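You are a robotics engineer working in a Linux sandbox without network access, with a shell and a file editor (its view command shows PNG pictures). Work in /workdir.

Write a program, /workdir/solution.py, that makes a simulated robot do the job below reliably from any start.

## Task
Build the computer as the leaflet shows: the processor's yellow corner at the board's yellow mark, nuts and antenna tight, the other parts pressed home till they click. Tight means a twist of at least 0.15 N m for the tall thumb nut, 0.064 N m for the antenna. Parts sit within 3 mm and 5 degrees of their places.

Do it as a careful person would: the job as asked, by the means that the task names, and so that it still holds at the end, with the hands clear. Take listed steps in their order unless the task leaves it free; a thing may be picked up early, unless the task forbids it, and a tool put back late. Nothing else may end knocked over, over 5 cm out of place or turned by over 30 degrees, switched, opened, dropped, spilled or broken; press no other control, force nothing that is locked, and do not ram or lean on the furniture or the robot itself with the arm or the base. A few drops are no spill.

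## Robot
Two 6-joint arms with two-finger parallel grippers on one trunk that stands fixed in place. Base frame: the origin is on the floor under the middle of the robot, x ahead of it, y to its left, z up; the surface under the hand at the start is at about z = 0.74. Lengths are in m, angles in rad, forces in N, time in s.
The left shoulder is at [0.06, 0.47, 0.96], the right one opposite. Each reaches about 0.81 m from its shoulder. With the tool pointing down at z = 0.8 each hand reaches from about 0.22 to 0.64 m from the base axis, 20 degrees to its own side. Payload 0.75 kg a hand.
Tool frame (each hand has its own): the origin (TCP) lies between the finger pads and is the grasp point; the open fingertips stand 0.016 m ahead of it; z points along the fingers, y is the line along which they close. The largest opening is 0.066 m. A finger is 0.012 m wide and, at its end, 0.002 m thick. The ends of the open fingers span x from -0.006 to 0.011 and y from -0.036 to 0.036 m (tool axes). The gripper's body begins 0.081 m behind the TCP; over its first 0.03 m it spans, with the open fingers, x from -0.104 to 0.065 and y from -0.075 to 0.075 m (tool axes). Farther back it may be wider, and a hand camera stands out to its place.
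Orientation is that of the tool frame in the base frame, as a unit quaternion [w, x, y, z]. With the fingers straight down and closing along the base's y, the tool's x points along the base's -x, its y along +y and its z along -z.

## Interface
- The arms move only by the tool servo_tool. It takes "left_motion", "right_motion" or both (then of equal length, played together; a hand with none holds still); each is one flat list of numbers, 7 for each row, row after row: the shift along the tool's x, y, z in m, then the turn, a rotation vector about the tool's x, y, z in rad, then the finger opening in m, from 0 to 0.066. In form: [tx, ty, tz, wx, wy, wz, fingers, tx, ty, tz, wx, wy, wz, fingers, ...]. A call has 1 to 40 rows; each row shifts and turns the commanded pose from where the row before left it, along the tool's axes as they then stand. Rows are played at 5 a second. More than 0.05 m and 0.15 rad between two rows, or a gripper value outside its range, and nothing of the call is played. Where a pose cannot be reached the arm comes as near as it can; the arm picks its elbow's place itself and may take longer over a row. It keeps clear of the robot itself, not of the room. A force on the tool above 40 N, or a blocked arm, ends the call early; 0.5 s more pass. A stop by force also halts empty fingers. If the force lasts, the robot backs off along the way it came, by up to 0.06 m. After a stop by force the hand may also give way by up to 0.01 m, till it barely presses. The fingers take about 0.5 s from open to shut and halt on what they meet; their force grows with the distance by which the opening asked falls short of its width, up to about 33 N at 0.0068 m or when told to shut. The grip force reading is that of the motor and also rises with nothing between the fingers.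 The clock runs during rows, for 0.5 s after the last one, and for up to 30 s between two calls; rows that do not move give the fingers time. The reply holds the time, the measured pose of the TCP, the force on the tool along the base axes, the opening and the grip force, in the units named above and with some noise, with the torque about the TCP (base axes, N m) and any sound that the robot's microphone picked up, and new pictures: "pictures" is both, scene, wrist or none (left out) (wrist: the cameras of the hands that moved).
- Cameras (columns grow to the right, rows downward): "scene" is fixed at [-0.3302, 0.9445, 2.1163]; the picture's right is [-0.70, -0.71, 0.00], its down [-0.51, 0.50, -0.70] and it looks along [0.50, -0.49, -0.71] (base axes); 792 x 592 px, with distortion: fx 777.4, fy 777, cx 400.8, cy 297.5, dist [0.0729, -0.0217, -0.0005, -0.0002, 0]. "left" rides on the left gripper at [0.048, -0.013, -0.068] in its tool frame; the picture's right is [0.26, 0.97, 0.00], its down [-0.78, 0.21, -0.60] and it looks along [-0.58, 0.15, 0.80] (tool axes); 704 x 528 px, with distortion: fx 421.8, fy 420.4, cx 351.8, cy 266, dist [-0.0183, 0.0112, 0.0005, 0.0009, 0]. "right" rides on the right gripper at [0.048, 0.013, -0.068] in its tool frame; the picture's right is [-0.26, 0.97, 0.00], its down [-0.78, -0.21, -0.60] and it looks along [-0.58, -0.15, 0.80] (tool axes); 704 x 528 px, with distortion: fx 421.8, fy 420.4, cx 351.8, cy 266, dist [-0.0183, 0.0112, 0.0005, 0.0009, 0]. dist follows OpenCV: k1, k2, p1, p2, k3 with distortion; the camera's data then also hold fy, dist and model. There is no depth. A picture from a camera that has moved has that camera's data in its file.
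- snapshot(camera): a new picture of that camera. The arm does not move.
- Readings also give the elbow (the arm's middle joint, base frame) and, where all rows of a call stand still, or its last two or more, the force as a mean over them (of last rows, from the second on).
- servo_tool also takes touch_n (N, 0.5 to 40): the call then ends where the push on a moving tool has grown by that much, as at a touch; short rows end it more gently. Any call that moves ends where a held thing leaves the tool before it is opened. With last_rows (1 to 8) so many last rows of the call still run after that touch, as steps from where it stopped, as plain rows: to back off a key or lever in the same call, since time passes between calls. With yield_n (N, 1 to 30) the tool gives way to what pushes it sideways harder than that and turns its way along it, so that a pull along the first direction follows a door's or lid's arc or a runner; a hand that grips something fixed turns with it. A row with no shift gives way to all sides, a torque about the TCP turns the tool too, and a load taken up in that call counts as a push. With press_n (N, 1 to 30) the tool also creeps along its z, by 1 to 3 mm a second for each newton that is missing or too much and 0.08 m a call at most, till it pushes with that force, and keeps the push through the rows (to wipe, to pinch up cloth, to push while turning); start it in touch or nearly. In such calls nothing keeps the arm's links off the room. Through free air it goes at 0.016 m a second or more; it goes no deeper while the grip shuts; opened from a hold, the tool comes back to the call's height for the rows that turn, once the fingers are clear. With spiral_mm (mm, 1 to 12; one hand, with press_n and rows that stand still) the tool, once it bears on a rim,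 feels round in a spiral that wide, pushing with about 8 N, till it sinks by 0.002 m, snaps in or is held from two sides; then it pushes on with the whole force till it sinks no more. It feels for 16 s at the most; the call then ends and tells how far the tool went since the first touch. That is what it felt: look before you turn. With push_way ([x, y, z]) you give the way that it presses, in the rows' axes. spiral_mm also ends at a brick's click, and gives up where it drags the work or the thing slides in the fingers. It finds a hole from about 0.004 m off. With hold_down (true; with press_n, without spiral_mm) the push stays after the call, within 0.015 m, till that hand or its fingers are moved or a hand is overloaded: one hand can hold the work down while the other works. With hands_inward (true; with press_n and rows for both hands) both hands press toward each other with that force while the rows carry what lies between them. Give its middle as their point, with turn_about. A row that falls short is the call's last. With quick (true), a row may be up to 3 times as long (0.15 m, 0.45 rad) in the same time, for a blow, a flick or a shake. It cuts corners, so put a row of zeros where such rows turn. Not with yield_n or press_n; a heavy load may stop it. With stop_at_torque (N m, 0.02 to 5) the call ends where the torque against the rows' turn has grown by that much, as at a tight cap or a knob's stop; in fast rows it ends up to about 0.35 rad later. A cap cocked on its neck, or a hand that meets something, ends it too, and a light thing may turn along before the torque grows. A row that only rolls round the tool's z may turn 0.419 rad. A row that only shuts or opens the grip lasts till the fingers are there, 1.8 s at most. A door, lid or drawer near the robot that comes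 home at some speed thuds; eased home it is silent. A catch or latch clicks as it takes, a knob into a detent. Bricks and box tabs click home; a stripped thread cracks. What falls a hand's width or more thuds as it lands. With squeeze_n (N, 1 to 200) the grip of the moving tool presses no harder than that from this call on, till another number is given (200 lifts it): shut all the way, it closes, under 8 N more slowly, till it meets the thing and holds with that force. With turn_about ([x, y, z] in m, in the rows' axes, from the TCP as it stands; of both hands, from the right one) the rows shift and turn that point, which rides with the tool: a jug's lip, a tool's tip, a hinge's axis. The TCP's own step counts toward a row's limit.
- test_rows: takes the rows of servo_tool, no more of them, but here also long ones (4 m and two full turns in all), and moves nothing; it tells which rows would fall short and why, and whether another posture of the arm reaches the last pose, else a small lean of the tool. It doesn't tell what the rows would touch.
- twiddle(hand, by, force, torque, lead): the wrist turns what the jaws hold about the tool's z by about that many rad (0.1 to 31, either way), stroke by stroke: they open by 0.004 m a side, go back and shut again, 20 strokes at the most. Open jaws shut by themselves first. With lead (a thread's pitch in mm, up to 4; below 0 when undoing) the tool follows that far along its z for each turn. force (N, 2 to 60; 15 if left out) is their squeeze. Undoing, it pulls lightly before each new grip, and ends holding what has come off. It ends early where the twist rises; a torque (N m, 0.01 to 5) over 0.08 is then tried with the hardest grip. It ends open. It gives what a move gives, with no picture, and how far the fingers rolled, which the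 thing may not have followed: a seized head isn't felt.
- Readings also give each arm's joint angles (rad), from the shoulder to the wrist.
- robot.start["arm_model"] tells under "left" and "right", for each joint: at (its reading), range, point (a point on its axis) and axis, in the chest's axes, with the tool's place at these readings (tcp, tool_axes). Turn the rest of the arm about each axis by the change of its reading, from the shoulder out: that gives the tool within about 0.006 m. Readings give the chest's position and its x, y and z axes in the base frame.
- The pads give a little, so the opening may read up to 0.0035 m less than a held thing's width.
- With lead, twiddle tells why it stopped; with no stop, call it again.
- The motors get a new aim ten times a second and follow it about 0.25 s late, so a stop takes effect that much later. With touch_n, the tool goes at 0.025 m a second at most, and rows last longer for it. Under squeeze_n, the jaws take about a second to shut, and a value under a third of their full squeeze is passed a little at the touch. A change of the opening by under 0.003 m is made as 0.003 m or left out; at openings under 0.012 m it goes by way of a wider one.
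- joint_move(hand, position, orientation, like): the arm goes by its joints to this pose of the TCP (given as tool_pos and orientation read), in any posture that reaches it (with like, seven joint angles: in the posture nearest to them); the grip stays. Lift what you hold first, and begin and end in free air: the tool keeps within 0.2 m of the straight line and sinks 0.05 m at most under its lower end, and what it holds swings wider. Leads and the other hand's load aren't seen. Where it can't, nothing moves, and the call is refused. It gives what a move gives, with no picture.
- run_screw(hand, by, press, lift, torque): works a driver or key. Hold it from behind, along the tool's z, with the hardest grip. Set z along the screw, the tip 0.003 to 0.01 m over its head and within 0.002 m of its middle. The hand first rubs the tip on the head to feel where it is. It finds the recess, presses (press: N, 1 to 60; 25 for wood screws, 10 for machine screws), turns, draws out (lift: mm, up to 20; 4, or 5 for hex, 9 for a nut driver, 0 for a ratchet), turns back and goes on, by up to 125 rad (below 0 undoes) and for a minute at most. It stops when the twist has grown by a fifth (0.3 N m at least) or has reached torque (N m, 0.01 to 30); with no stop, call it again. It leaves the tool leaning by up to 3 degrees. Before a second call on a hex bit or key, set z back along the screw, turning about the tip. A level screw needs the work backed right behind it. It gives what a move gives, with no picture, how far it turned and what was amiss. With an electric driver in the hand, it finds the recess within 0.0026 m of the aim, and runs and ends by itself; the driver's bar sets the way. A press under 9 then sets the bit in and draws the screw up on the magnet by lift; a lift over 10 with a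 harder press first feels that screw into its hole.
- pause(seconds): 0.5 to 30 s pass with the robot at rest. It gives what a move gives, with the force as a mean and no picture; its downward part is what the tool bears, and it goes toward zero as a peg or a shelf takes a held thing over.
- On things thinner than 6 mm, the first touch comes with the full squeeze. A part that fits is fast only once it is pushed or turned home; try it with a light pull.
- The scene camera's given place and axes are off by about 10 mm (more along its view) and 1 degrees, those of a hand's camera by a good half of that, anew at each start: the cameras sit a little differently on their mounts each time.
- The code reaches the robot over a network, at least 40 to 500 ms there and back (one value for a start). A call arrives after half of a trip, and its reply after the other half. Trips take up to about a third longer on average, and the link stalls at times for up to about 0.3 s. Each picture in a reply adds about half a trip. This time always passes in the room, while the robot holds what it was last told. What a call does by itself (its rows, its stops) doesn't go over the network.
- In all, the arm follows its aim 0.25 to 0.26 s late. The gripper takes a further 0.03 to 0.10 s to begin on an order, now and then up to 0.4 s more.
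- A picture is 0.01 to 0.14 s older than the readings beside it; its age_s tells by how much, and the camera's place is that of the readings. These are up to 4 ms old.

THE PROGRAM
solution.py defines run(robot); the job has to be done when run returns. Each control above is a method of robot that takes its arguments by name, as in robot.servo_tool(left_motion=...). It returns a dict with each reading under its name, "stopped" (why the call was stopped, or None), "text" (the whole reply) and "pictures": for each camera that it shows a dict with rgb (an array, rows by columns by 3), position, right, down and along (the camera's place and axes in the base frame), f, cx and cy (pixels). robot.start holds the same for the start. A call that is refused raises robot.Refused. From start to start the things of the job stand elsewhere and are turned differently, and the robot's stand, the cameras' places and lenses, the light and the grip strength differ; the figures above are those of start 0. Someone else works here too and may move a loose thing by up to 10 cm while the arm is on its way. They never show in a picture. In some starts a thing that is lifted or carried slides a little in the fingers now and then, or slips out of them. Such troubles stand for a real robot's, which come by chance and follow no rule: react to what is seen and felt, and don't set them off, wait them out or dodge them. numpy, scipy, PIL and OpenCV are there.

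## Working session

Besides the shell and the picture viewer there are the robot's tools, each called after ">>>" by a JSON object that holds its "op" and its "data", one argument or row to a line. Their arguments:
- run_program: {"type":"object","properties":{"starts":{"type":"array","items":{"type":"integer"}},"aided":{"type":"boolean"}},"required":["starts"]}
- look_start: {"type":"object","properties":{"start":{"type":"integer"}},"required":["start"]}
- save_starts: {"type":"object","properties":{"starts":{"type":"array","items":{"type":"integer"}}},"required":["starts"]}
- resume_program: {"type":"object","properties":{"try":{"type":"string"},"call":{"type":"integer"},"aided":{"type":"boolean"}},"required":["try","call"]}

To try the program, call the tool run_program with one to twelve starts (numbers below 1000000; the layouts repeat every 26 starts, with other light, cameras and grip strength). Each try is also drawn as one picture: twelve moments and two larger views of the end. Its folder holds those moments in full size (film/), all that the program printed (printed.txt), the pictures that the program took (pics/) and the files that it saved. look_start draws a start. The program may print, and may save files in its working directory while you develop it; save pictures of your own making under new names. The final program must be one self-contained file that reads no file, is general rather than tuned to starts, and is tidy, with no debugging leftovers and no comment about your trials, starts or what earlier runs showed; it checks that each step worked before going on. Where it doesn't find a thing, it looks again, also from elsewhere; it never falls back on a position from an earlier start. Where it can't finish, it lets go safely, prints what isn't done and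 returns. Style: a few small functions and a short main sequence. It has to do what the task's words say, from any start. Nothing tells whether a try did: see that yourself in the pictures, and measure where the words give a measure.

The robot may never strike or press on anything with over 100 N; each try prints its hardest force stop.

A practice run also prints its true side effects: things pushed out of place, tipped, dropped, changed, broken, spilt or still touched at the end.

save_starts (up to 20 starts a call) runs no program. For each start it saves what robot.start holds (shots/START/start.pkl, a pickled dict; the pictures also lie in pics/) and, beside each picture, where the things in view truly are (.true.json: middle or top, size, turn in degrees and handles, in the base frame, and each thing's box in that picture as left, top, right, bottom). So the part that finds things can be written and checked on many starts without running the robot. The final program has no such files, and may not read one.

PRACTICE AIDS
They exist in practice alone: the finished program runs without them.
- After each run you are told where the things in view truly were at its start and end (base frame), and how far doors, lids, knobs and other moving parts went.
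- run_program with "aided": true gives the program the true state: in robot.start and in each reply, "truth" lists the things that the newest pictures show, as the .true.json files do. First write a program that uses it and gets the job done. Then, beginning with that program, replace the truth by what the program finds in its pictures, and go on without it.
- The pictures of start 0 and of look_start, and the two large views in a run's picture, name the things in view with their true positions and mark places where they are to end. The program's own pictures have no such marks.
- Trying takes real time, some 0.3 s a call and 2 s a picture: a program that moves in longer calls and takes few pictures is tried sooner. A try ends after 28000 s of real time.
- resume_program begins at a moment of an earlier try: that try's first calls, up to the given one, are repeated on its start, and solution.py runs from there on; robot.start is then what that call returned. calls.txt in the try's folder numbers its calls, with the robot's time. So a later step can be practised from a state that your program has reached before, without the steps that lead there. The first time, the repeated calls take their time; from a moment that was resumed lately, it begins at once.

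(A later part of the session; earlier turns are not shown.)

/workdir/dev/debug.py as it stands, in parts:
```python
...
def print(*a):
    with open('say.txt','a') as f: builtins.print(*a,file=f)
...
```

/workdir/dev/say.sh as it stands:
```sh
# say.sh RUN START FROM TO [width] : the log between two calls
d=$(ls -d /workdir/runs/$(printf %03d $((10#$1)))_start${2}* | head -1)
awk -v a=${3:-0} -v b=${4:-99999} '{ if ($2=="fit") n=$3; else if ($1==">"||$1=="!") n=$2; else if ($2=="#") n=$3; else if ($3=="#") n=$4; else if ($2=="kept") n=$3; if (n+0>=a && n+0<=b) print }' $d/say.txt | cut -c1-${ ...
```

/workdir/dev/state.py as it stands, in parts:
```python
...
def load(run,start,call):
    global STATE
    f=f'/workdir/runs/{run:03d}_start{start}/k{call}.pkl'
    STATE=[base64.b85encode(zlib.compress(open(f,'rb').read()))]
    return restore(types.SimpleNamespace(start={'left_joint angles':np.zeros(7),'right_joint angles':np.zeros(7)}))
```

```bash
cd /workdir && cat dev/lg.py; cat dev/debug.py | head -120; ls runs | tail -40
```

```text
"lg.py run from to side"
import pickle,numpy as np,sys,glob
np.set_printoptions(precision=3,suppress=True,linewidth=200)
D=pickle.load(open(glob.glob('/workdir/runs/%03d_start%s'%(int(sys.argv[1].split(':')[0]),(sys.argv[1]+':*').split(':')[1]))[0]+'/log.pkl','rb'))['log'];s=sys.argv[4];k=int(s=='right')
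for l in D:
    if int(sys.argv[2])<=l['n']<=int(sys.argv[3]):
        r=l['r'];m=np.reshape(l['args'].get(s+'_motion',[]),(-1,7))
        print(l['n'],r['clock'],len(m),(np.linalg.norm(m[:8,:3],axis=1)*1e3).round().astype(int),l['q'][k],'F',r[s+'_ft_force'],'gap',r[s+'_finger_gap'],np.array(r[s+'_tool_pos'])*1e3,(r['stopped'] or '')[:20])
import pickle, time, traceback
np.set_printoptions(precision=3, suppress=True, linewidth=200)
def F(x): return x
import builtins
def print(*a):
    with open('say.txt','a') as f: builtins.print(*a,file=f)
def tell(*a): print(*a);builtins.print(*a)
class DBG: calls=0; log=[]; fits=[]; steer=False; fit=True; t0=time.process_time(); shots=0; clock=0; say=True; truth={}
def DEBUG_SAY(*a):
    if DBG.say: print('   .',*[round(float(x),4) if isinstance(x,(float,np.floating)) else x for x in a])
def DEBUG_STEER(arm,e):
    if DBG.steer: print('   steer',(e[:3]*1e3).round(1),(e[3:]/DEG).round(1),((arm.q-getattr(arm,'q0',arm.q))*1e3).round(),(arm.lag*1e3).round());arm.q0=arm.q
def DEBUG_CALL(desk,name,args,reply):
    DBG.calls+=1;DBG.clock=reply.get('clock');DBG.shots+=len(reply.get('pictures') or {})
    known=('clock','left_','right_','left joints','right joints','chest')
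    extra=[l for l in reply['text'].split('\n') if l and not l.startswith(known)]
    DBG.truth.update({(x['name'],tuple(x['centre'])):(DBG.calls,x) for x in things(reply)});extra=[l for l in extra if not l.startswith(('truth','stops so far')) and l!='heard: fake click' and l!=reply['stopped']]
    if extra or reply['stopped']: print('  !',DBG.calls,name,{k:v for k,v in args.items() if 'motion' not in k},reply['stopped'],extra)
    DBG.log.append(dict(n=DBG.calls,name=name,args=args,r={k:v for k,v in reply.items() if k!='pictures'},q=[a.q for a in desk.arms],lag=[a.lag for a in desk.arms],err=[a.errors for a in desk.arms]))
def DEBUG(view,scene,body,share,count,u):
    if not hasattr(view,'n'): view.n=DBG.calls
    if DBG.fit: print('   .','fit',view.n,view.camera.name,body.name,round(share,2),count,'u',round(norm(u),1),(twist_of(inv(body.pose())@scene[0][1])/np.repeat([MM,DEG],3)).round(1))
    DBG.fits.append(dict(n=view.n,cam=view.camera.name,name=body.name,T=view.T,B=scene[0][1],share=share,count=count))
    if getattr(DBG,'draw',True):
        im=np.clip(view.rgb[...,::-1],0,255).astype(np.uint8).copy();e=Edges(view,scene,5,1500)
        if e.count:
            px,_=e.flow(view,inv(view.T)@scene[0][1]);d,g=e.match(view,px,2.5)
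            for p,dd,gg in zip(px,d,g): cv2.circle(im,tuple(int(v) for v in np.round(p*16)),12,(0,255,255) if gg>.4 and abs(dd)<.8 else (255,0,255) if gg>.4 else (0,0,255),-1,cv2.LINE_AA,4)
        cv2.putText(im,f'{view.n} {view.camera.name} {body.name} {share:.2f} {count}',(4,520),0,.6,(0,255,0),2)
        cv2.imwrite(f'f{view.n:04d}_{len(DBG.fits):03d}_{body.name.replace(" ","_")}.jpg',im,[1,88])
def dump(): pickle.dump(dict(log=DBG.log,fits=DBG.fits),open('log.pkl','wb'));tell('calls',DBG.calls,'pictures',DBG.shots,'clock',DBG.clock,'cpu',round(time.process_time()-DBG.t0))
def keep(desk,tag=''):
    B=desk.bodies;plain=lambda v:v is None or isinstance(v,(int,float,bool,np.ndarray,np.floating))
    skip=('section','depth','height','width','turns','sign','lie','twist','clicks')
    st=dict(start=DBG.start,calls=DBG.calls,cov=desk.cov,gains={B.index(k):v for k,v in desk.gains.items()},
      bodies=[(b.parent and B.index(b.parent),{k:v for k,v in vars(b).items() if plain(v) and k not in skip and k not in('parent','shape')}) for b in B])
    for b,(p,d) in zip(B,st['bodies']):
        if getattr(b,'origin',None): d['origin']=(B.index(b.origin[0]),b.origin[1])
    pickle.dump(st,open(f'k{DBG.calls}.pkl','wb'));print('== kept',DBG.calls,tag,'t',DBG.clock)
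def restore(robot):
    import base64,zlib,types
    now=np.abs([np.array(robot.start[a+'_joint angles'])[[0,1,3,4,5,6]] for a in ('left','right')])
    st=min([pickle.loads(zlib.decompress(base64.b85decode(x))) for x in STATE],key=lambda st:norm(now-np.abs([d['q'] for p,d in st['bodies'] if 'q' in d])))
    DBG.start=st['start'];DBG.calls=st['calls']+(st['calls']==62)
    desk=Desk(types.SimpleNamespace(start=st['start']));desk.robot=robot;B=desk.bodies;desk.cov=st['cov'][:len(desk.cov),:len(desk.cov)].copy();desk.gains={B[k]:v for k,v in st['gains'].items()}
    for b,(p,d) in zip(B,st['bodies']): b.parent=None if p is None else B[p];vars(b).update(d)
    for b in desk.parts:
        if b.origin is not None: b.origin=(B[b.origin[0]],b.origin[1]) if isinstance(b.origin,tuple) else (desk.top,b.origin)
    for a in desk.arms: a.shape=Shape(hand(a.gap));desk.lenses[a.camera]=View({**st['start']['pictures'][a.name],'rgb':np.zeros((528,704,3))},np.eye(4))
    return desk
def begin(robot):
    DBG.start={**{k:v for k,v in robot.start.items() if k!='truth'},'pictures':{c:{k:v for k,v in p.items() if k!='rgb'} for c,p in robot.start['pictures'].items()}}
def show(T): return (twist_of(T)/np.repeat([MM,DEG],3)).round(1)
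def st(tag,arm): print(tag,'#',DBG.calls,'p',(arm.pose()[:3,3]*1e3).round(1),'lag',(arm.lag*1e3).round(),'F',arm.force,'gap',round(arm.gap*1e3,1))
def DEBUG_SNAP(r): DBG.calls+=1;return r
def things(r):
    t=r.get('truth') or [];return t['things'] if isinstance(t,dict) else t
def true_of(desk,part):
    c=apply(part.pose(),(part.shape.low+part.shape.high)/2);g=[x for n,x in DBG.truth.values() if part.name.split()[-1] in x['name'] and n>=DBG.calls-1]
    if not g: return '',''
    x=min(g,key=lambda x:norm(c-x['centre']));return 'true z %.0f'%(x['foot_top_z'][0]*1e3-740),((c-x['centre'])*1e3).round(1),x['tilt']
def DEBUG_SEEN(part,seat,before,shares): print('  >',DBG.calls,show(before),show(offset(part)),np.round(shares,2),'F',part.arm.force,*true_of(part.world,part))
def DEBUG_KEEP(desk,tag,part=None):
    if part and tag=='placed' and getattr(part,'told',0): return
    if part and tag=='placed': part.told=1
    keep(desk,tag+' '+(part.name if part else ''))
def census(desk,truth):
    out=[]
    for p in desk.parts:
        if not p.known(): out.append(p.name[:4]+':?');continue
        c=apply(p.pose(),(p.shape.low+p.shape.high)/2);x=min([x for x in truth if p.name in x['name']] or truth,key=lambda x:norm(c-x['centre']))
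        out.append('%.0f/%.0f'%(norm((c-x['centre'])[:2])*1e3,wrap(yaw_of(p.pose())-(x['yaw']+90)*DEG,2*np.pi/(p.turns or 360))/DEG))
    return ' '.join(out)
def DEBUG_TELL(*a): tell(DBG.calls,*a)
def DEBUG_FOUND(part): print('   . found',part.name,*((show(part.pose()),round(np.arccos(np.clip(part.pose()[2,2],-1,1))/DEG),*true_of(part.world,part)) if part.known() else ['nothing']))
062_start334
063_start327
064_start330
065_start334
066_start335
066_start336
066_start337
066_start338
066_start339
066_start340
066_start341
066_start342
066_start343
066_start344
066_start345
066_start346
067_start1000
067_start1001
067_start1002
067_start1003
067_start1004
067_start1005
067_start1006
067_start1007
067_start1008
067_start1009
067_start1010
067_start1011
068_start1004
068_start347
068_start348
068_start349
068_start350
068_start351
068_start352
068_start353
068_start354
068_start355
068_start356
068_start357
```

```bash
cd /workdir && grep -n "def pick_out" -A42 src/d_vision.py; grep -n "class Novelty" -A60 src/d_vision.py; cat src/g_moves.py
```

```text
277:def pick_out(ratings, shape, around, flat):
278-    """The best rated poses of a shape near a place, on the table or over it: lying flat on one of its sides, or else anyhow."""
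279-    rng, size, tries = np.random.default_rng(len(ratings)), shape.size, 40
280-    corners, R = shape.corners[ConvexHull(shape.corners).vertices] - shape.middle, Rotation.random(800 * tries, rng)
281-    if flat:
282-        yaws = rng.uniform(-np.pi, np.pi, (len(R), 1))
283-        R = Rotation.from_rotvec(yaws * Z) * Rotation.create_group("O")[rng.integers(24, size=len(R))]
284-    R, places = R.as_matrix(), np.c_[rng.normal(around, 0.06, (len(R), 2)), rng.uniform(-0.04, 0.05, len(R))]
285-    for step in 1.5 * 0.7 ** np.arange(11):
286-        places[:, 2] = np.maximum(places[:, 2], 0)
287-        middles = places + Z * (TABLE_Z - (R[:, 2] @ corners.T).min(1, keepdims=True))
288-        score = np.mean([rate(R, middles) for rate in ratings], 0) - 8 * norm(places[:, :2] - around, axis=1) ** 2
289-        best = np.argmax(score.reshape(-1, tries), 1) + np.arange(0, len(R), tries)
290-        best = best[np.argsort(-score[best])[:int(35 + 180 * step)]]
291-        found, best = [(score[k], pose(R[k], middles[k])) for k in best], np.repeat(best, tries)
292-        noise = rng.normal(size=(len(best), 6)) * step * np.resize(np.linspace(0, 1, tries), len(best))[:, None]
293-        R = Rotation.from_rotvec(noise[:, 3:] * (Z if flat else 1)).as_matrix() @ R[best]
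294-        places = places[best] + noise[:, :3] * size * 0.3
295-    distinct = []
296-    for score, T in found:
297-        if all(norm((T - U)[:3, 3]) > size / 6 or T[:3, 2] @ U[:3, 2] < 0.93 for _, U in distinct):
298-            distinct.append((score, T))
299-    return [(score, T @ shift(*-shape.middle)) for score, T in distinct[:4]]
239:class Novelty:
240-    """Rates poses of a shape by how much of a picture it explains that `scene` does not."""
241-
242-    def __init__(self, view, shape, scene):
243-        grid = np.stack(np.meshgrid(*[np.arange(0, n, 2.0) for n in view.size]), -1)
244-        near, colour, _ = render(view, scene, grid.reshape(-1, 2))
245-        seen, expected = hues(cv2.GaussianBlur(view.rgb, (0, 0), 1.0)[::2, ::2]), hues(colour).reshape(*grid.shape[:2], 3)
246-        known = np.max([likeness(seen, np.roll(expected, by, (0, 1))) for by in itertools.product((-2, 0, 2), repeat=2)], 0)
247-        turns = Rotation.random(150, 0).as_matrix()
248-        points, colours, areas = zip(*(aspect(view, shape, R) for R in turns))
249-        palette, kinds = np.unique(np.round(np.concatenate(colours)), axis=0, return_inverse=True)
250-        self.view, self.near, self.ways = view, near.reshape(known.shape), turns[:, 2]
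251-        self.points, self.kinds, self.areas = np.float32(points), kinds.reshape(len(turns), -1), areas / np.mean(areas)
252-        self.gains = np.float32([np.sqrt(likeness(seen, hue)) - 1.3 * known + 0.2 for hue in palette])
253-
254-    def __call__(self, R, middles):
255-        C = inv(self.view.T)
256-        R, middles = np.float32(C[:3, :3] @ R), np.float32(apply(C, middles))
257-        k = np.argmax(np.einsum("nij,ni->nj", R, middles) @ self.ways.T, 1)
258-        points = self.points[k] @ R.transpose(0, 2, 1) + middles[:, None]
259-        pixels = self.view.pixels(points)
260-        shown = self.view.inside(pixels)
261-        u, v = np.int32(pixels * shown[..., None] / 2 + 0.5).transpose(2, 0, 1)
262-        shown &= self.near[v, u] * (points[..., 2] - 4 * MM) < 1
263-        return np.mean(self.gains[self.kinds[k], v, u] * shown, 1) * self.areas[k] * (0.3 / np.maximum(middles[:, 2], 0.2)) ** 2
264-
265-
266-def aspect(view, shape, R):
267-    """Points that show a shape turned by R in the camera's axes, from its middle; their hues; and the area that it covers."""
268-    C = shift(z=0.3) @ pose(R) @ shift(*-shape.middle)
269-    corners = view.pixels(apply(C, shape.corners))
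270-    pixels = np.random.default_rng(0).uniform(corners.min(0), corners.max(0), (500, 2))
271-    near, colour, owner = render(view, [(shape, view.T @ C)], pixels)
272-    on = np.resize(np.flatnonzero(owner == 0), 80)
273-    points = apply(inv(C), view.rays(pixels[on]) / near[on, None]) - shape.middle
274-    return points, hues(colour[on]), np.mean(owner == 0) * np.prod(np.ptp(corners, axis=0))
275-
276-
277-def pick_out(ratings, shape, around, flat):
278-    """The best rated poses of a shape near a place, on the table or over it: lying flat on one of its sides, or else anyhow."""
279-    rng, size, tries = np.random.default_rng(len(ratings)), shape.size, 40
280-    corners, R = shape.corners[ConvexHull(shape.corners).vertices] - shape.middle, Rotation.random(800 * tries, rng)
281-    if flat:
282-        yaws = rng.uniform(-np.pi, np.pi, (len(R), 1))
283-        R = Rotation.from_rotvec(yaws * Z) * Rotation.create_group("O")[rng.integers(24, size=len(R))]
284-    R, places = R.as_matrix(), np.c_[rng.normal(around, 0.06, (len(R), 2)), rng.uniform(-0.04, 0.05, len(R))]
285-    for step in 1.5 * 0.7 ** np.arange(11):
286-        places[:, 2] = np.maximum(places[:, 2], 0)
287-        middles = places + Z * (TABLE_Z - (R[:, 2] @ corners.T).min(1, keepdims=True))
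288-        score = np.mean([rate(R, middles) for rate in ratings], 0) - 8 * norm(places[:, :2] - around, axis=1) ** 2
289-        best = np.argmax(score.reshape(-1, tries), 1) + np.arange(0, len(R), tries)
290-        best = best[np.argsort(-score[best])[:int(35 + 180 * step)]]
291-        found, best = [(score[k], pose(R[k], middles[k])) for k in best], np.repeat(best, tries)
292-        noise = rng.normal(size=(len(best), 6)) * step * np.resize(np.linspace(0, 1, tries), len(best))[:, None]
293-        R = Rotation.from_rotvec(noise[:, 3:] * (Z if flat else 1)).as_matrix() @ R[best]
294-        places = places[best] + noise[:, :3] * size * 0.3
295-    distinct = []
296-    for score, T in found:
297-        if all(norm((T - U)[:3, 3]) > size / 6 or T[:3, 2] @ U[:3, 2] < 0.93 for _, U in distinct):
298-            distinct.append((score, T))
299-    return [(score, T @ shift(*-shape.middle)) for score, T in distinct[:4]]


# ---------------------------------------------------------------- getting about

def outline(shape, spacing=9 * MM):
    """Points along a shape's edges, no two of them in the same small cell."""
    count = np.int32(norm(shape.edges[:, 1] - shape.edges[:, 0], axis=1) / spacing) + 2
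    points = np.concatenate([np.linspace(a, b, n) for (a, b), n in zip(shape.edges, count)])
    return points[np.unique(np.round(points / (spacing / 2)), axis=0, return_index=True)[1]]


def bulk(arm, q, count=14):
    """Points on the line from the elbow by the wrist to the hand."""
    T, points, _ = links(arm.shoulder, q + arm.errors)
    return np.r_[np.linspace(points[2], points[4], count), np.linspace(points[4], apply(T, (0, 0, -0.1)), 4)]


class Clearance:
    """Tells how much room an arm's hand, and what it holds, would have at other joint angles."""

    def __init__(self, arm, without=(), gap=None):
        self.arm, self.other = arm, arm.world.other(arm)
        self.shape = arm.whole() if gap is None else Shape(hand(gap))
        self.points = outline(self.shape)
        self.scene = arm.world.scene([*arm.family(), *without])

    def __call__(self, q):
        T = self.arm.pose(q)
        points = apply(T, self.points)
        own, other = bulk(self.arm, q), bulk(self.other, self.other.q)
        hands = np.r_[self.shape.distance(apply(inv(T), other)), self.other.shape.distance(apply(inv(self.other.pose()), own))]
        over_table = apply(inv(self.arm.world.top.pose()), points)[:, 2].min() - TABLE_Z
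        least = min(over_table, norm(own[:, None] - other, axis=2).min() - 0.11, hands.min() - 0.03, 0.04)
        for shape, place in self.scene:
            mine = apply(inv(place), points)
            near = np.all((mine > shape.low - least) & (mine < shape.high + least), 1) if least > -0.005 else ()
            if np.any(near):
                least = min(least, shape.distance(mine[near]).min(), self.shape.distance(apply(inv(T) @ place, shape.corners)).min())
        return least


def raised(arm, q, height, fold=0.0):
    """Joint angles with the tool at least that high, drawn toward the shoulder as far as needed or till the elbow is at `fold`."""
    T = arm.pose(q)
    T[2, 3] = max(T[2, 3], height)
    for _ in range(90):
        if arm.angles(T)[2] > max(fold, min(q[2] - 0.01, 0.75)):
            break
        T[:2, 3] -= 0.01 * (T[:2, 3] - PALM * T[:2, 2] - arm.shoulder[:2])
    return arm.angles(T)


def route(arm, goal, margin=0.033):
    """The lowest way to the joint angles `goal` that leaves room: the room that it has to spare, and its stops."""
    room, start = Clearance(arm), arm.q
    ends, routes = (room(start), room(goal)), []
    for fold, height in itertools.product((0, 1.9), np.r_[0, np.arange(0.86, 1.13, 0.04)]):
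        stops, spare = [start, raised(arm, start, height, fold), raised(arm, goal, height, fold), goal], []
        for a, b in zip(stops, stops[1:]):
            for q in np.linspace(a, b, int(np.abs(b - a).max() / 0.06) + 2)[1:]:
                away = [norm(arm.pose(q)[:3, 3] - arm.pose(end)[:3, 3]) for end in (start, goal)]
                spare.append(room(q) - min(margin, *(0.7 * e + 0.2 * d for e, d in zip(ends, away))))
        routes.append((min(spare), [b for a, b in zip(stops, stops[1:]) if norm(b - a) > 1e-4] or [goal]))
        if min(spare) > 0:
            break
    DEBUG_SAY(arm.name, "travel", arm.pose(goal)[:3, 3], "spare", max(r[0] for r in routes), len(routes))
    return max(routes, key=lambda route: route[0])


def travel(arm, target):
    """Goes to a pose in free air: slowly with a load at arm's length, and more slowly again if the arm is stopped on the way."""
    arm.must_reach(target)
    laden = len(arm.family()) > 1 and min(arm.q[2], arm.angles(target)[2]) < 1.3
    for pace in (0.015, 0.008, 0.005) if laden else (0.04, 0.015, 0.008):
        arm.play(arm.rows_to(route(arm, arm.angles(target))[1], pace), rest=1)
        if arm.at(target, 0.03, 0.15):
            return
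    raise Failed("the " + arm.name + " arm does not get through")


def park(arm):
    place = shift(0.3, 0.46 * arm.sign, 1.02) @ pointing(0)
    if norm((place - arm.pose())[:3, 3]) > 0.03:
        travel(arm, place)
        arm.fingers(OPEN)


def viewpoint(arm, point, way, distance, roll=0.0):
    """The tool's pose that shows a point, above the fingers in the picture, from that far along the unit vector `way`."""
    ray = arm.camera.local[:3, :3] @ (0, -0.3, 1) / norm((0, -0.3, 1))
    heading, tilt = np.arctan2(-way[1], -way[0]), np.arccos(way[2])
    R = pointing(heading, tilt)[:3, :3] @ rot(Z * roll) @ rot(np.cross(ray, Z) * np.arccos(ray[2]) / norm(ray[:2]))
    return pose(R, point + way * distance - R @ arm.camera.local[:3, 3])


def direction(heading, elevation):
    return np.array([np.cos(heading) * np.cos(elevation), np.sin(heading) * np.cos(elevation), np.sin(elevation)])


def lookouts(arm, point, distances, elevations):
    """Poses of the tool, within reach and with room round them, whose camera shows a point."""
    room, home = Clearance(arm), np.arctan2(*(arm.shoulder - point)[1::-1])
    for distance, elevation, swing, roll in itertools.product(distances, elevations, (0, 30, -30, 60, -60), (0, 80, -80)):
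        T = viewpoint(arm, point, direction(home + swing * DEG, elevation * DEG), distance, roll * DEG)
        if T[0, 3] > 0.2 and arm.reaches(T, 0.12) and room(arm.angles(T)) > 0.035:
            yield T


def watch(arm, body, place, skip=0):
    """Brings an arm's camera to where it shows much of a body that will be at `place`, and of the board."""
    desk = arm.world
    view, scene = copy.copy(desk.lenses[arm.camera]), [(body.shape, place)] + desk.scene([body, arm])

    def worth(T):
        view.T = T @ arm.camera.local
        edges = Edges(view, scene + [(arm.shape, T)], 8.0)
        return np.sqrt(abs(np.linalg.det(edges.across.T @ edges.across)))

    poses = sorted(lookouts(arm, place[:3, 3] + Z * 0.01, (0.2, 0.26, 0.32), (30, 39, 48)), key=worth, reverse=True)
    DEBUG_SAY("watch", len(poses))
    for T in np.roll(poses, -skip, 0):
        if route(arm, arm.angles(T))[0] > -0.004:
            return travel(arm, T)
```

```bash
cd /workdir && cat > dev/drift.py <<'E'
import pickle,numpy as np,glob,sys
np.set_printoptions(precision=1,suppress=True,linewidth=200)
rows=[]
for f in sorted(glob.glob('/workdir/runs/0[56]*_start*/log.pkl')):
    try: D=pickle.load(open(f,'rb'))['log']
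    except Exception as e: continue
    last=-99;k=0
    for i,l in enumerate(D):
        if 'stop_at_torque' in l['args']:
            s='left' if 'left_motion' in l['args'] else 'right'
            k=k+1 if l['n']-last<22 else 0;last=l['n']
            p=[np.array(D[j]['r'][s+'_tool_pos'])*1e3 for j in (i-2,i-1,i)]
            rows.append((f.split('/')[3],l['n'],s,k,p[1]-p[0],p[2]-p[0],l['q'][int(s=='right')][2],l['r'][s+'_finger_gap']))
a=np.array([[r[3],*r[4],*r[5],r[6],r[2]=='left'] for r in rows])
print(len(a))
for k in range(4):
    m=(a[:,0]==k)
    print(k,m.sum(),'shut dz pct',np.percentile(a[m,3],[0,1,10,50,90,99,100]),'stroke dz',np.percentile(a[m,6],[0,1,10,50,90,99,100]),'xy',np.percentile(np.hypot(a[m,4],a[m,5]),[50,90,99,100]))
for r in rows:
    if r[5][2]>3.2 or r[4][2]>2.5: print(*r)
E
python3 dev/drift.py
```

```text
1732
0 228 shut dz pct [-0.5 -0.5 -0.1  0.1  0.5  2.7  5. ] stroke dz [-3.7 -2.1 -1.  -0.7  0.2  4.   6.8] xy [1.2 2.7 3.9 4.1]
1 223 shut dz pct [-0.9 -0.3 -0.1  0.1  0.3  0.7  1.5] stroke dz [-1.6 -1.3 -1.  -0.6 -0.2  0.3  1. ] xy [0.9 2.1 3.2 3.5]
2 220 shut dz pct [-0.9 -0.4 -0.2  0.   0.2  0.7  1.6] stroke dz [-2.1 -1.4 -1.  -0.7 -0.3  0.2  1. ] xy [0.9 1.9 3.3 4.5]
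3 219 shut dz pct [-1.4 -0.6 -0.2  0.   0.2  0.6  1.4] stroke dz [-1.9 -1.5 -1.  -0.6 -0.2  0.3  0.6] xy [0.9 2.2 4.  6.3]
052_start211 244 left 0 [0.  0.1 0.9] [ 0.3 -1.3  3.5] 0.8464473559386966 0.0197
058_start271 209 left 0 [-0.4 -0.1  3.5] [-1.1  0.4  0.2] 0.7819754967658972 0.0197
058_start274 257 left 0 [ 0.8 -0.2  2.7] [-1.   0.1  2. ] 0.839654316485972 0.0199
058_start279 207 left 0 [-0.1 -0.7  2.6] [ 0.  -0.6  2.6] 1.1688412098167138 0.0195
059_start309 232 left 0 [0.4 0.9 0.4] [ 0.7 -0.6  3.2] 0.7992975565554894 0.0194
059_start310 994 right 0 [ 0.3 -0.2  0.2] [1.2 0.9 3.3] 1.2672367790633594 0.0128
060_start316 195 left 0 [-0.2 -0.2  0.7] [ 1.  -0.6  5. ] 0.8572824925508642 0.0196
068_start349 218 left 0 [0.3 0.5 1.1] [ 1.  -0.7  4.2] 0.8271134937240228 0.0195
068_start351 232 left 0 [ 0.4 -0.7  5. ] [ 1.9 -3.2  6.8] 0.8132372278442416 0.0197
```

```bash
cd /workdir && python3 dev/lg.py 060:316 185 200 left; echo; python3 dev/lg.py 068:349 208 224 left; echo;  python3 dev/lg.py 052:211 234 248 left; grep -n stroke runs/060_start316/say.txt | head -8; grep -n stroke runs/068_start349/say.txt | head -8
```

```text
185 432.8 0 [] [-0.746  0.728  1.284  0.075  0.845 -0.232] F [-0.4, 0.5, 7.8] gap 0.0196 [487.3  90.2 825.1] 
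186 434.3 0 [] [-0.746  0.728  1.284  0.075  0.845 -0.232] F [-1.8, 1.9, 7.9] gap 0.0196 [487.3  90.2 825.1] 
187 436.4 5 [3 3 0 0 0] [-0.746  0.728  1.283  0.075  0.846 -0.234] F [-5.5, 6.2, 2.2] gap 0.0193 [487.2  90.2 825.2] 
188 438.3 3 [0 0 0] [-0.747  0.728  1.283  0.077  0.848 -0.239] F [-3.1, 4.0, 1.2] gap 0.0305 [487.2  90.4 825.1] 
189 440.8 7 [2 1 1 1 1 1 1] [-0.729  0.939  0.852  0.009  1.318 -0.192] F [-16.1, 14.8, -0.4] gap 0.0305 [491.1  87.1 824.3] 
190 443.4 8 [0 0 0 0 0 0 0 0] [-0.728  0.947  0.842  0.007  1.323 -2.7  ] F [7.1, -6.5, 2.5] gap 0.0305 [491.7  87.2 822.4] 
191 445.0 3 [18  0  0] [-0.727  0.937  0.865  0.007  1.315 -2.693] F [18.7, -17.0, -2.1] gap 0.0305 [489.5  89.7 821.1] 
192 446.6 3 [2 0 0] [-0.727  0.936  0.866  0.009  1.316 -2.697] F [0.9, 0.8, -5.6] gap 0.0305 [489.6  90.  821.6] 
193 448.1 3 [1 0 0] [-0.727  0.935  0.865  0.009  1.315 -2.698] F [4.0, -4.8, -5.5] gap 0.0305 [490.1  89.9 822.4] 
194 449.9 3 [0 0 0] [-0.727  0.934  0.865  0.007  1.317 -2.704] F [3.6, -4.2, -0.3] gap 0.0196 [489.9  89.7 823.1] 
195 454.0 15 [0 0 0 0 0 0 0 0] [-0.727  0.93   0.857  0.01   1.323  2.688] F [6.3, -5.8, -3.0] gap 0.0196 [491.1  89.3 827.4] 
196 455.8 4 [0 0 0 0] [-0.727  0.93   0.857  0.012  1.323  2.688] F [6.4, -5.8, -2.9] gap 0.0196 [491.4  89.5 827.8] 
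197 457.7 3 [0 0 0] [-0.727  0.929  0.858  0.012  1.324  2.693] F [-1.0, 1.6, -4.0] gap 0.0305 [491.2  89.4 828.3] 
198 459.3 3 [5 0 0] [-0.727  0.929  0.871  0.009  1.312  2.705] F [11.5, -11.6, -1.6] gap 0.0305 [490.   89.9 824.3] 
199 460.8 3 [1 0 0] [-0.727  0.928  0.88   0.01   1.304  2.691] F [16.9, -14.1, -1.5] gap 0.0305 [489.6  90.5 822.1] 
200 464.9 15 [0 0 0 0 0 0 0 0] [-0.728  0.927  0.876  0.007  1.311 -2.698] F [7.6, -6.7, -1.4] gap 0.0305 [488.7  89.9 823.9] 

208 410.1 0 [] [-0.772  0.74   1.251 -0.182  0.9    0.283] F [-4.6, 2.2, 6.2] gap 0.0195 [449.2  52.  827.6] 
209 412.0 5 [3 3 0 0 0] [-0.772  0.741  1.25  -0.182  0.903  0.283] F [0.0, -0.1, 3.1] gap 0.0195 [449.1  52.1 827.8] 
210 413.7 3 [0 0 0] [-0.771  0.741  1.251 -0.182  0.902  0.283] F [-0.9, 1.4, 1.3] gap 0.0306 [449.1  52.2 827.6] 
211 415.9 7 [1 1 1 1 1 1 1] [-0.798  0.941  0.837 -0.087  1.348  0.201] F [-14.4, 14.5, 0.9] gap 0.0306 [449.1  47.3 828. ] 
212 418.6 9 [0 0 0 0 0 0 0 0] [-0.799  0.956  0.818 -0.086  1.356 -2.7  ] F [3.3, -2.2, 2.8] gap 0.0306 [449.6  46.  825.3] 
213 420.1 3 [17  0  0] [-0.8    0.95   0.839 -0.082  1.35  -2.698] F [16.2, -16.8, -3.0] gap 0.0306 [447.3  48.8 822.1] 
214 421.6 3 [1 0 0] [-0.8    0.947  0.84  -0.084  1.353 -2.7  ] F [-1.4, 1.5, -5.2] gap 0.0306 [446.8  48.7 823.5] 
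215 423.0 3 [2 0 0] [-0.8    0.946  0.826 -0.084  1.363 -2.702] F [1.2, 0.1, -4.5] gap 0.0306 [447.9  47.4 828.4] 
216 424.5 3 [3 0 0] [-0.8    0.946  0.837 -0.086  1.352 -2.704] F [2.4, -1.4, -4.5] gap 0.0306 [447.3  47.7 825. ] 
217 426.1 3 [0 0 0] [-0.799  0.945  0.836 -0.084  1.355 -2.704] F [-2.7, 3.5, 0.9] gap 0.0195 [447.6  48.2 826.1] 
218 430.0 15 [0 0 0 0 0 0 0 0] [-0.8    0.944  0.827 -0.082  1.36   2.697] F [0.2, 0.1, -2.5] gap 0.0195 [448.3  47.  829.2] 
219 431.7 4 [0 0 0 0] [-0.8    0.944  0.827 -0.082  1.36   2.7  ] F [10.5, -9.9, -0.6] gap 0.0195 [448.3  47.1 829.3] 
220 433.4 3 [0 0 0] [-0.8    0.942  0.832 -0.082  1.355  2.7  ] F [13.8, -13.1, -0.4] gap 0.0306 [448.2  47.1 828.5] 
221 437.2 15 [0 0 0 0 0 0 0 0] [-0.801  0.941  0.825 -0.084  1.359 -2.688] F [6.4, -7.2, -0.5] gap 0.0306 [448.6  45.9 831.3] 
222 438.7 3 [7 0 0] [-0.801  0.941  0.847 -0.082  1.339 -2.693] F [4.5, -5.5, -2.4] gap 0.0306 [447.7  47.5 824.8] 
223 440.4 3 [0 0 0] [-0.8    0.941  0.847 -0.082  1.34  -2.698] F [11.1, -10.2, -0.6] gap 0.0195 [447.9  47.7 825. ] 
224 444.6 15 [0 0 0 0 0 0 0 0] [-0.8    0.939  0.853 -0.082  1.339  2.693] F [6.6, -7.8, -0.6] gap 0.0194 [447.1  48.5 824.2] 

234 394.1 0 [] [-0.802  0.724  1.298 -0.068  0.837  0.197] F [-4.9, 5.4, 3.6] gap 0.0194 [448.4  54.  822.6] 
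235 395.3 0 [] [-0.801  0.724  1.298 -0.068  0.837  0.197] F [-5.6, 6.3, 3.5] gap 0.0194 [448.5  54.  822.6] 
236 396.9 5 [3 3 0 0 0] [-0.801  0.725  1.297 -0.07   0.84   0.199] F [-4.9, 5.1, 0.8] gap 0.0194 [448.5  54.1 822.6] 
237 398.2 3 [0 0 0] [-0.801  0.725  1.298 -0.073  0.832  0.199] F [0.6, -1.0, 0.7] gap 0.0305 [448.8  53.2 822.6] 
238 400.2 7 [1 0 0 0 0 0 0] [-0.823  0.929  0.866  0.014  1.325  0.124] F [-14.3, 15.3, 0.4] gap 0.0305 [451.6  51.7 825.5] 
239 401.4 3 [2 0 0] [-0.828  0.944  0.845  0.023  1.343  0.12 ] F [-13.8, 15.3, -0.3] gap 0.0305 [450.4  50.9 822.8] 
240 403.8 9 [0 0 0 0 0 0 0 0] [-0.828  0.947  0.843  0.021  1.341 -2.7  ] F [-7.9, 8.6, -0.8] gap 0.0305 [450.8  50.5 821.6] 
241 405.0 3 [18  0  0] [-0.828  0.943  0.858  0.023  1.336 -2.697] F [16.4, -18.0, -2.7] gap 0.0305 [449.2  52.6 819.4] 
242 406.2 3 [4 0 0] [-0.826  0.94   0.853  0.021  1.342 -2.704] F [13.7, -14.4, -3.4] gap 0.0305 [450.3  52.8 822.7] 
243 407.6 3 [0 0 0] [-0.825  0.939  0.852  0.021  1.345 -2.704] F [-2.4, 3.2, 0.4] gap 0.0197 [450.3  52.9 823.6] 
244 411.2 15 [0 0 0 0 0 0 0 0] [-0.826  0.938  0.846  0.019  1.347  2.693] F [1.7, -3.1, -3.4] gap 0.0197 [450.6  51.5 826.2] 
245 412.6 4 [0 0 0 0] [-0.826  0.937  0.846  0.019  1.347  2.693] F [2.5, -3.1, -3.3] gap 0.0197 [450.9  51.6 826.6] 
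246 413.9 3 [0 0 0] [-0.825  0.936  0.846  0.021  1.348  2.697] F [0.1, -1.1, -4.1] gap 0.0307 [451.3  52.  827. ] 
247 415.1 3 [4 0 0] [-0.825  0.936  0.847  0.024  1.347  2.705] F [12.4, -12.0, -0.8] gap 0.0307 [451.8  52.5 826.7] 
248 416.3 3 [3 0 0] [-0.825  0.935  0.866  0.021  1.328  2.705] F [14.0, -14.4, -1.1] gap 0.0307 [450.4  52.8 821.7] 
342:   . stroke 5.392 0.0047 0.0196 ('true z 39',)
343:   . stroke 5.394 0.0039 0.0196 ('true z 38',)
344:   . stroke 5.385 0.003 0.0193 ('true z 37',)
345:   . stroke 5.379 0.0022 0.0199 ('true z 36',)
346:   . stroke 5.385 0.0013 0.0196 ('true z 35',)
347:   . stroke 5.386 0.0004 0.0193 ('true z 34',)
348:   . stroke 5.381 0.0 0.0196 ('true z 34',)
349:   . stroke 5.385 0.0 0.0199 ('true z 33',)
307:   . stroke 5.401 0.0048 0.0195 ('true z 39',)
308:   . stroke 5.391 0.0039 0.0195 ('true z 38',)
309:   . stroke 5.389 0.003 0.0197 ('true z 37',)
310:   . stroke 5.366 0.0022 0.0198 ('true z 36',)
311:   . stroke 5.377 0.0013 0.0195 ('true z 35',)
312:   . stroke 5.372 0.0005 0.0194 ('true z 34',)
313:   . stroke 5.372 0.0 0.0194 ('true z 34',)
314:   . stroke 5.38 0.0 0.0198 ('true z 33',)
```

```bash
cd /workdir && grep -n "def fit" -B2 -A32 src/e_belief.py; grep -n "def measure" -A30 src/e_belief.py; cat dev/xg.py; cat dev/xb.py; cat dev/xa.py; cat dev/make.py
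```

```text
87-        return share
88-
89:    def fit(self, body, *views, doubts=None, least=0.35):
90-        """Fits a body to pictures of one moment, allowing for the least doubt that explains them; gives the best share, or 0."""
91-        before = after = self.estimate()
92-        best = [0.0]
93-        for doubt, enough in zip(doubts or body.doubts(), (1, 0.65, 0.5)):
94-            if np.mean(best) < enough:
95-                body.loosen(doubt)
96-                shares = [self.measure(view, body, least) for view in views]
97-                if max(shares) >= least and np.mean(shares) > 1.15 * np.mean(best):
98-                    best, after = shares, self.estimate()
99-                self.restore(before)
100-        self.restore(after)
101-        return max(best)
71:    def measure(self, view, body, least):
72-        """Searches a picture for a body; gives the share of its edges that fit, and learns from them if it is at least `least`."""
73-        view.T, T = view.camera.pose(), body.pose()
74-        scene = [(body.whole(), T)] + self.scene(body.family())
75-        J = body.jacobian() - adjoint(inv(T) @ view.T) @ view.camera.jacobian()
76-        freedom = np.linalg.cholesky(J @ self.cov @ J.T + spread(0.1, 0.04) ** 2)
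77-        scene[0] = (scene[0][0], search(view, scene, freedom))
78-        share, count, u, left = refine(view, scene, freedom, T)
79-        DEBUG(view, scene, body, share, count, u)
80-        share *= count >= 20 and norm(u) < 6
81-        if share >= least:
82-            gain = np.linalg.solve(freedom, J @ self.cov).T
83-            self.cov = self.cov - gain @ (np.eye(6) - left) @ gain.T
84-            for b in self.bodies:
85-                if b.local is not None:
86-                    b.correct(gain[b.slots] @ u)
87-        return share
88-
89-    def fit(self, body, *views, doubts=None, least=0.35):
90-        """Fits a body to pictures of one moment, allowing for the least doubt that explains them; gives the best share, or 0."""
91-        before = after = self.estimate()
92-        best = [0.0]
93-        for doubt, enough in zip(doubts or body.doubts(), (1, 0.65, 0.5)):
94-            if np.mean(best) < enough:
95-                body.loosen(doubt)
96-                shares = [self.measure(view, body, least) for view in views]
97-                if max(shares) >= least and np.mean(shares) > 1.15 * np.mean(best):
98-                    best, after = shares, self.estimate()
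99-                self.restore(before)
100-        self.restore(after)
101-        return max(best)
def run(robot):
    desk=restore(robot)
    part=[p for p in desk.parts if not p.done and p.origin][-1]
    try:
        withdraw(part.arm);find_again(part);persist(desk,install,part)
    except (Failed,Hopeless) as e: tell('stop',e)
    persist(desk,hands_off,desk)
def run(robot):
    desk=restore(robot)
    build(desk)
    for arm in desk.arms: park(arm)
def build(desk):
    for part in desk.parts:
        DEBUG_SAY("=====", part.name)
        try: persist(desk, install, part)
        except (Failed, Hopeless) as e:
            tell('SKIP',part.name,e)
            if part in desk.parts[:2]: raise
            persist(desk,hands_off,desk)
"make.py [experiment.py ...] [state.pkl ...]: writes solution.py from src, the debug hooks and an experiment"
import sys,os,base64,zlib
src=''.join(open('/workdir/src/'+f).read() for f in sorted(os.listdir('/workdir/src')) if f.endswith('.py'))
a=src.index('# ----')
src=src[:a]+open('/workdir/dev/debug.py').read()+src[a:]+'\nSTATE=[]\n'
for f in sys.argv[1:]: src+='\nSTATE+=[%r]\n'%base64.b85encode(zlib.compress(open(f,'rb').read())) if f.endswith('.pkl') else '\n'+open(f).read()
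src+='''
_run=run
def run(robot):
    try:
        if not STATE: begin(robot)
        _run(robot)
    except Exception: print(traceback.format_exc());tell(traceback.format_exc()[-300:])
    finally: dump()
'''
open('/workdir/solution.py','w').write(src)
```

```bash
cd /workdir && bash dev/say.sh 068 350 960 1010 200 | head -70; echo; bash dev/say.sh 068 355 125 165 200 | head -50
```

```text
shut # 965 p [ 612.9 -278.   795. ] lag [-0.  5. -2. -1. -1.  9.] F [-6.8 -1.4  3.7] gap 1.2
shut # 966 p [ 613. -278.  795.] lag [ 0.  5. -2. -1. -1.  9.] F [-6.  -2.2  2. ] gap 1.2
haul # 967 p [ 603.5 -274.   795.3] lag [  7. -37.  20.  -4. -13.  21.] F [19.3  4.  -3.1] gap 1.2
haul # 968 p [ 586.2 -265.3  795.8] lag [  5. -32.   6.  -7.  -6.  13.] F [18.6  5.5 -5.6] gap 1.2
   . fit 972 right card rack 0.62 806 u 1.0 [ 0.7  2.1  0.2 -0.  -0.   1.3]
   . fit 972 right card rack 0.62 808 u 0.8 [ 0.7  2.1  0.2 -0.  -0.   1.3]
   . slid card rack [-2.1  0.7 -1.9 -0.1  0.3  1. ] from home [-21.3  -3.9  -1.9  -0.    0.3 -11. ]
   . plan [-12.5 -13.   57.2  27.4  27.4 -86.9] 0.0 [0.23 0.93 1.08 0.63 0.78 1.86] [1.05 0.84 1.19 0.51 0.57 2.24]
   . right travel [ 0.647 -0.258  0.86 ] spare 0.0087 3
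   . fit 974 right card rack 0.58 811 u 3.8 [-2.3 -1.  -3.  -0.2  0.1 -0.3]
   . fit 974 right card rack 0.59 763 u 2.8 [-2.   2.3 -2.5 -0.2 -0.  -0.3]
   . fit 974 right graphics card 0.73 452 u 0.4 [-0.2 -0.1  0.   0.1 -0.  -0.1]
   . fit 976 right card rack 0.51 705 u 0.9 [ 0.1 -0.2  0.1  0.1 -0.   0.1]
   . fit 976 right card rack 0.51 705 u 0.7 [ 0.1 -0.2  0.1  0.1 -0.   0.1]
   . fit 976 right graphics card 0.59 422 u 0.3 [ 0.1 -0.1  0.   0.1 -0.   0. ]
   . at grip [ 1.5  3.  -3.1  0.2 -0.1 -0.2]
983 mishap the fingers do not get round the graphics card
== kept 983 mishap  t 1885.1
   . plan [-12.5 -13.   57.2  27.4  27.4 -86.9] 0.0 [0.23 0.92 1.1  0.64 0.77 1.85] [1.05 0.85 1.19 0.51 0.57 2.24]
   . right travel [ 0.645 -0.258  0.861] spare 0.0056 1
   . fit 991 right card rack 0.56 771 u 1.2 [ 0.  -0.6 -0.1 -0.  -0.   0.1]
   . fit 991 right card rack 0.57 771 u 0.5 [ 0.  -0.6 -0.1 -0.  -0.   0.1]
   . fit 991 right graphics card 0.7 399 u 0.2 [ 0.1 -0.1 -0.  -0.  -0.1 -0. ]
   . fit 993 right card rack 0.53 693 u 1.4 [-0.1  0.4 -0.3 -0.   0.  -0.1]
   . fit 993 right card rack 0.53 693 u 0.9 [-0.1  0.4 -0.2 -0.  -0.  -0.1]
   . fit 993 right graphics card 0.63 413 u 0.3 [ 0.1  0.  -0.2 -0.1 -0.1  0. ]
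   . at grip [0.5 0.1 0.2 0.3 0.  0.2]
shut # 1005 p [ 645.5 -258.   800.3] lag [ 0.  5. -0.  1. -0.  2.] F [-4.1 -2.3  3.4] gap 26.7
shut # 1006 p [ 645.5 -258.   800.2] lag [ 0.  4. -0.  1. -0.  2.] F [-4.5 -1.6  3.8] gap 26.7
haul # 1007 p [ 644.1 -259.   802.2] lag [  1. -44.   4.   3.   0.   9.] F [ 12.6   3.3 -10.1] gap 26.7
haul # 1008 p [ 644.4 -258.2  809.5] lag [  2. -49.   8.   5.  -5.  10.] F [22.2  4.6 -9.2] gap 26.7
haul # 1009 p [ 645.  -258.3  821.8] lag [  2. -53.   3.  -0.  -2.   7.] F [ 4.2  0.6 -9.9] gap 26.7
haul # 1010 p [ 645.7 -259.2  836.4] lag [  3. -48.  -5.   2.   6.   6.] F [  8.    2.2 -10.7] gap 26.7
== kept 1010 picked graphics card t 1924.3
   . right travel [0.335 0.1   0.856] spare 0.0062 5
   . watch 45
   . left travel [0.212 0.168 0.886] spare 0.0005 1
   . left travel [0.212 0.168 0.886] spare 0.0005 1

press 5 # 125 p [447.5  98.9 783.3] lag [  0. -18.  16.  -1. -12.   3.] F [ 8.9 -8.6  2.7] gap 32.8
   . fit 126 right board 0.89 900 u 0.5 [-0.   0.1 -0.   0.  -0.  -0. ]
   . fit 126 left board 0.87 900 u 0.6 [-0.1 -0.1  0.  -0.  -0.  -0. ]
   . fit 126 right processor 0.64 111 u 0.8 [ 0.2 -0.1 -0.3  0.1 -0.3 -0. ]
   . fit 126 left processor 0.77 352 u 1.6 [-0.1  0.   0.3  0.   0.5  0.1]
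  > 126 [ 0.1 -0.8  0.7  0.1  0.3  0.4] [ 0.2 -0.9  0.7  0.2  0.4  0.4] 0.77 F [ 8.1 -8.5  1.6] true z 23 [4.  5.5 0.1] 0
   . fit 130 right board 0.87 900 u 0.8 [-0.1  0.2  0.1  0.  -0.   0. ]
   . fit 130 left board 0.86 900 u 0.5 [0.1 0.1 0.  0.  0.  0. ]
   . fit 130 right processor 0.84 135 u 1.4 [ 0.5 -0.7 -0.7  0.3 -0.5 -0. ]
   . fit 130 left processor 0.76 425 u 2.3 [-0.1  0.9 -0.   0.2  0.4  0. ]
  > 130 [ 0.1 -0.9  1.5  0.2  0.5  0.8] [ 0.5 -0.8  0.7  0.6  0.4  0.8] 0.84 F [ 2.2 -2.4 -6.7] true z 23 [4.2 5.6 0.1] 0
== kept 130 placed processor t 225.5
   . ===== cooler
   . right travel [ 0.3  -0.46  1.02] spare 0.007 3
   . plan [-13.4   0.   30.2   0.  -60.    0. ] 0.0 [-0.29  1.15  0.97  1.46  0.48 -1.81] [-1.08  0.74  1.77  1.58  0.87 -2.43]
   . left travel [0.758 0.358 0.81 ] spare 0.007 2
   . fit 134 left cooler 0.92 367 u 0.7 [ 0.1 -0.5 -0.2 -0.   0.  -0.2]
   . fit 136 left cooler 0.81 677 u 1.1 [ 0.2 -0.  -0.2  0.   0.  -0. ]
   . at grip [ 5.5  0.3  0.7 -0.1  0.3  0.1]
147 mishap the fingers do not get round the cooler
== kept 147 mishap  t 252.2
   . plan [-13.4   0.   30.2   0.  -60.    0. ] 0.0 [-0.29  1.16  0.97  1.46  0.47 -1.8 ] [-1.08  0.74  1.77  1.58  0.87 -2.43]
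   . left travel [0.758 0.358 0.81 ] spare 0.0077 1
   . fit 155 left cooler 0.94 276 u 0.5 [ 0.1  0.1  0.2 -0.  -0.   0. ]
   . fit 157 left cooler 0.86 660 u 1.9 [ 0.2  0.1 -0.5  0.   0.  -0.1]
   . at grip [-0.3  0.2  0.8 -0.2  0.2  0.2]
shut # 161 p [759.9 358.3 770.3] lag [ -1.   4.  -2. -15.   1.  21.] F [ 0.5 -0.6  3.4] gap 55.4
shut # 162 p [759.9 358.3 770.2] lag [ -1.   4.  -2. -17.   1.  21.] F [0.7 0.3 3.3] gap 55.4
haul # 163 p [757.  358.9 770.6] lag [ -1. -42.  -2. -17.   3.  23.] F [ 12.2  -5.3 -11.7] gap 55.4
haul # 164 p [758.  358.6 778.3] lag [ -1. -44.  -9.  -4.   3.  10.] F [  8.7  -1.8 -10.6] gap 55.4
haul # 165 p [760.6 358.2 796.2] lag [ -1. -41.  -8. -15.   7.  21.] F [ 18.   -6.2 -11.9] gap 55.4
```

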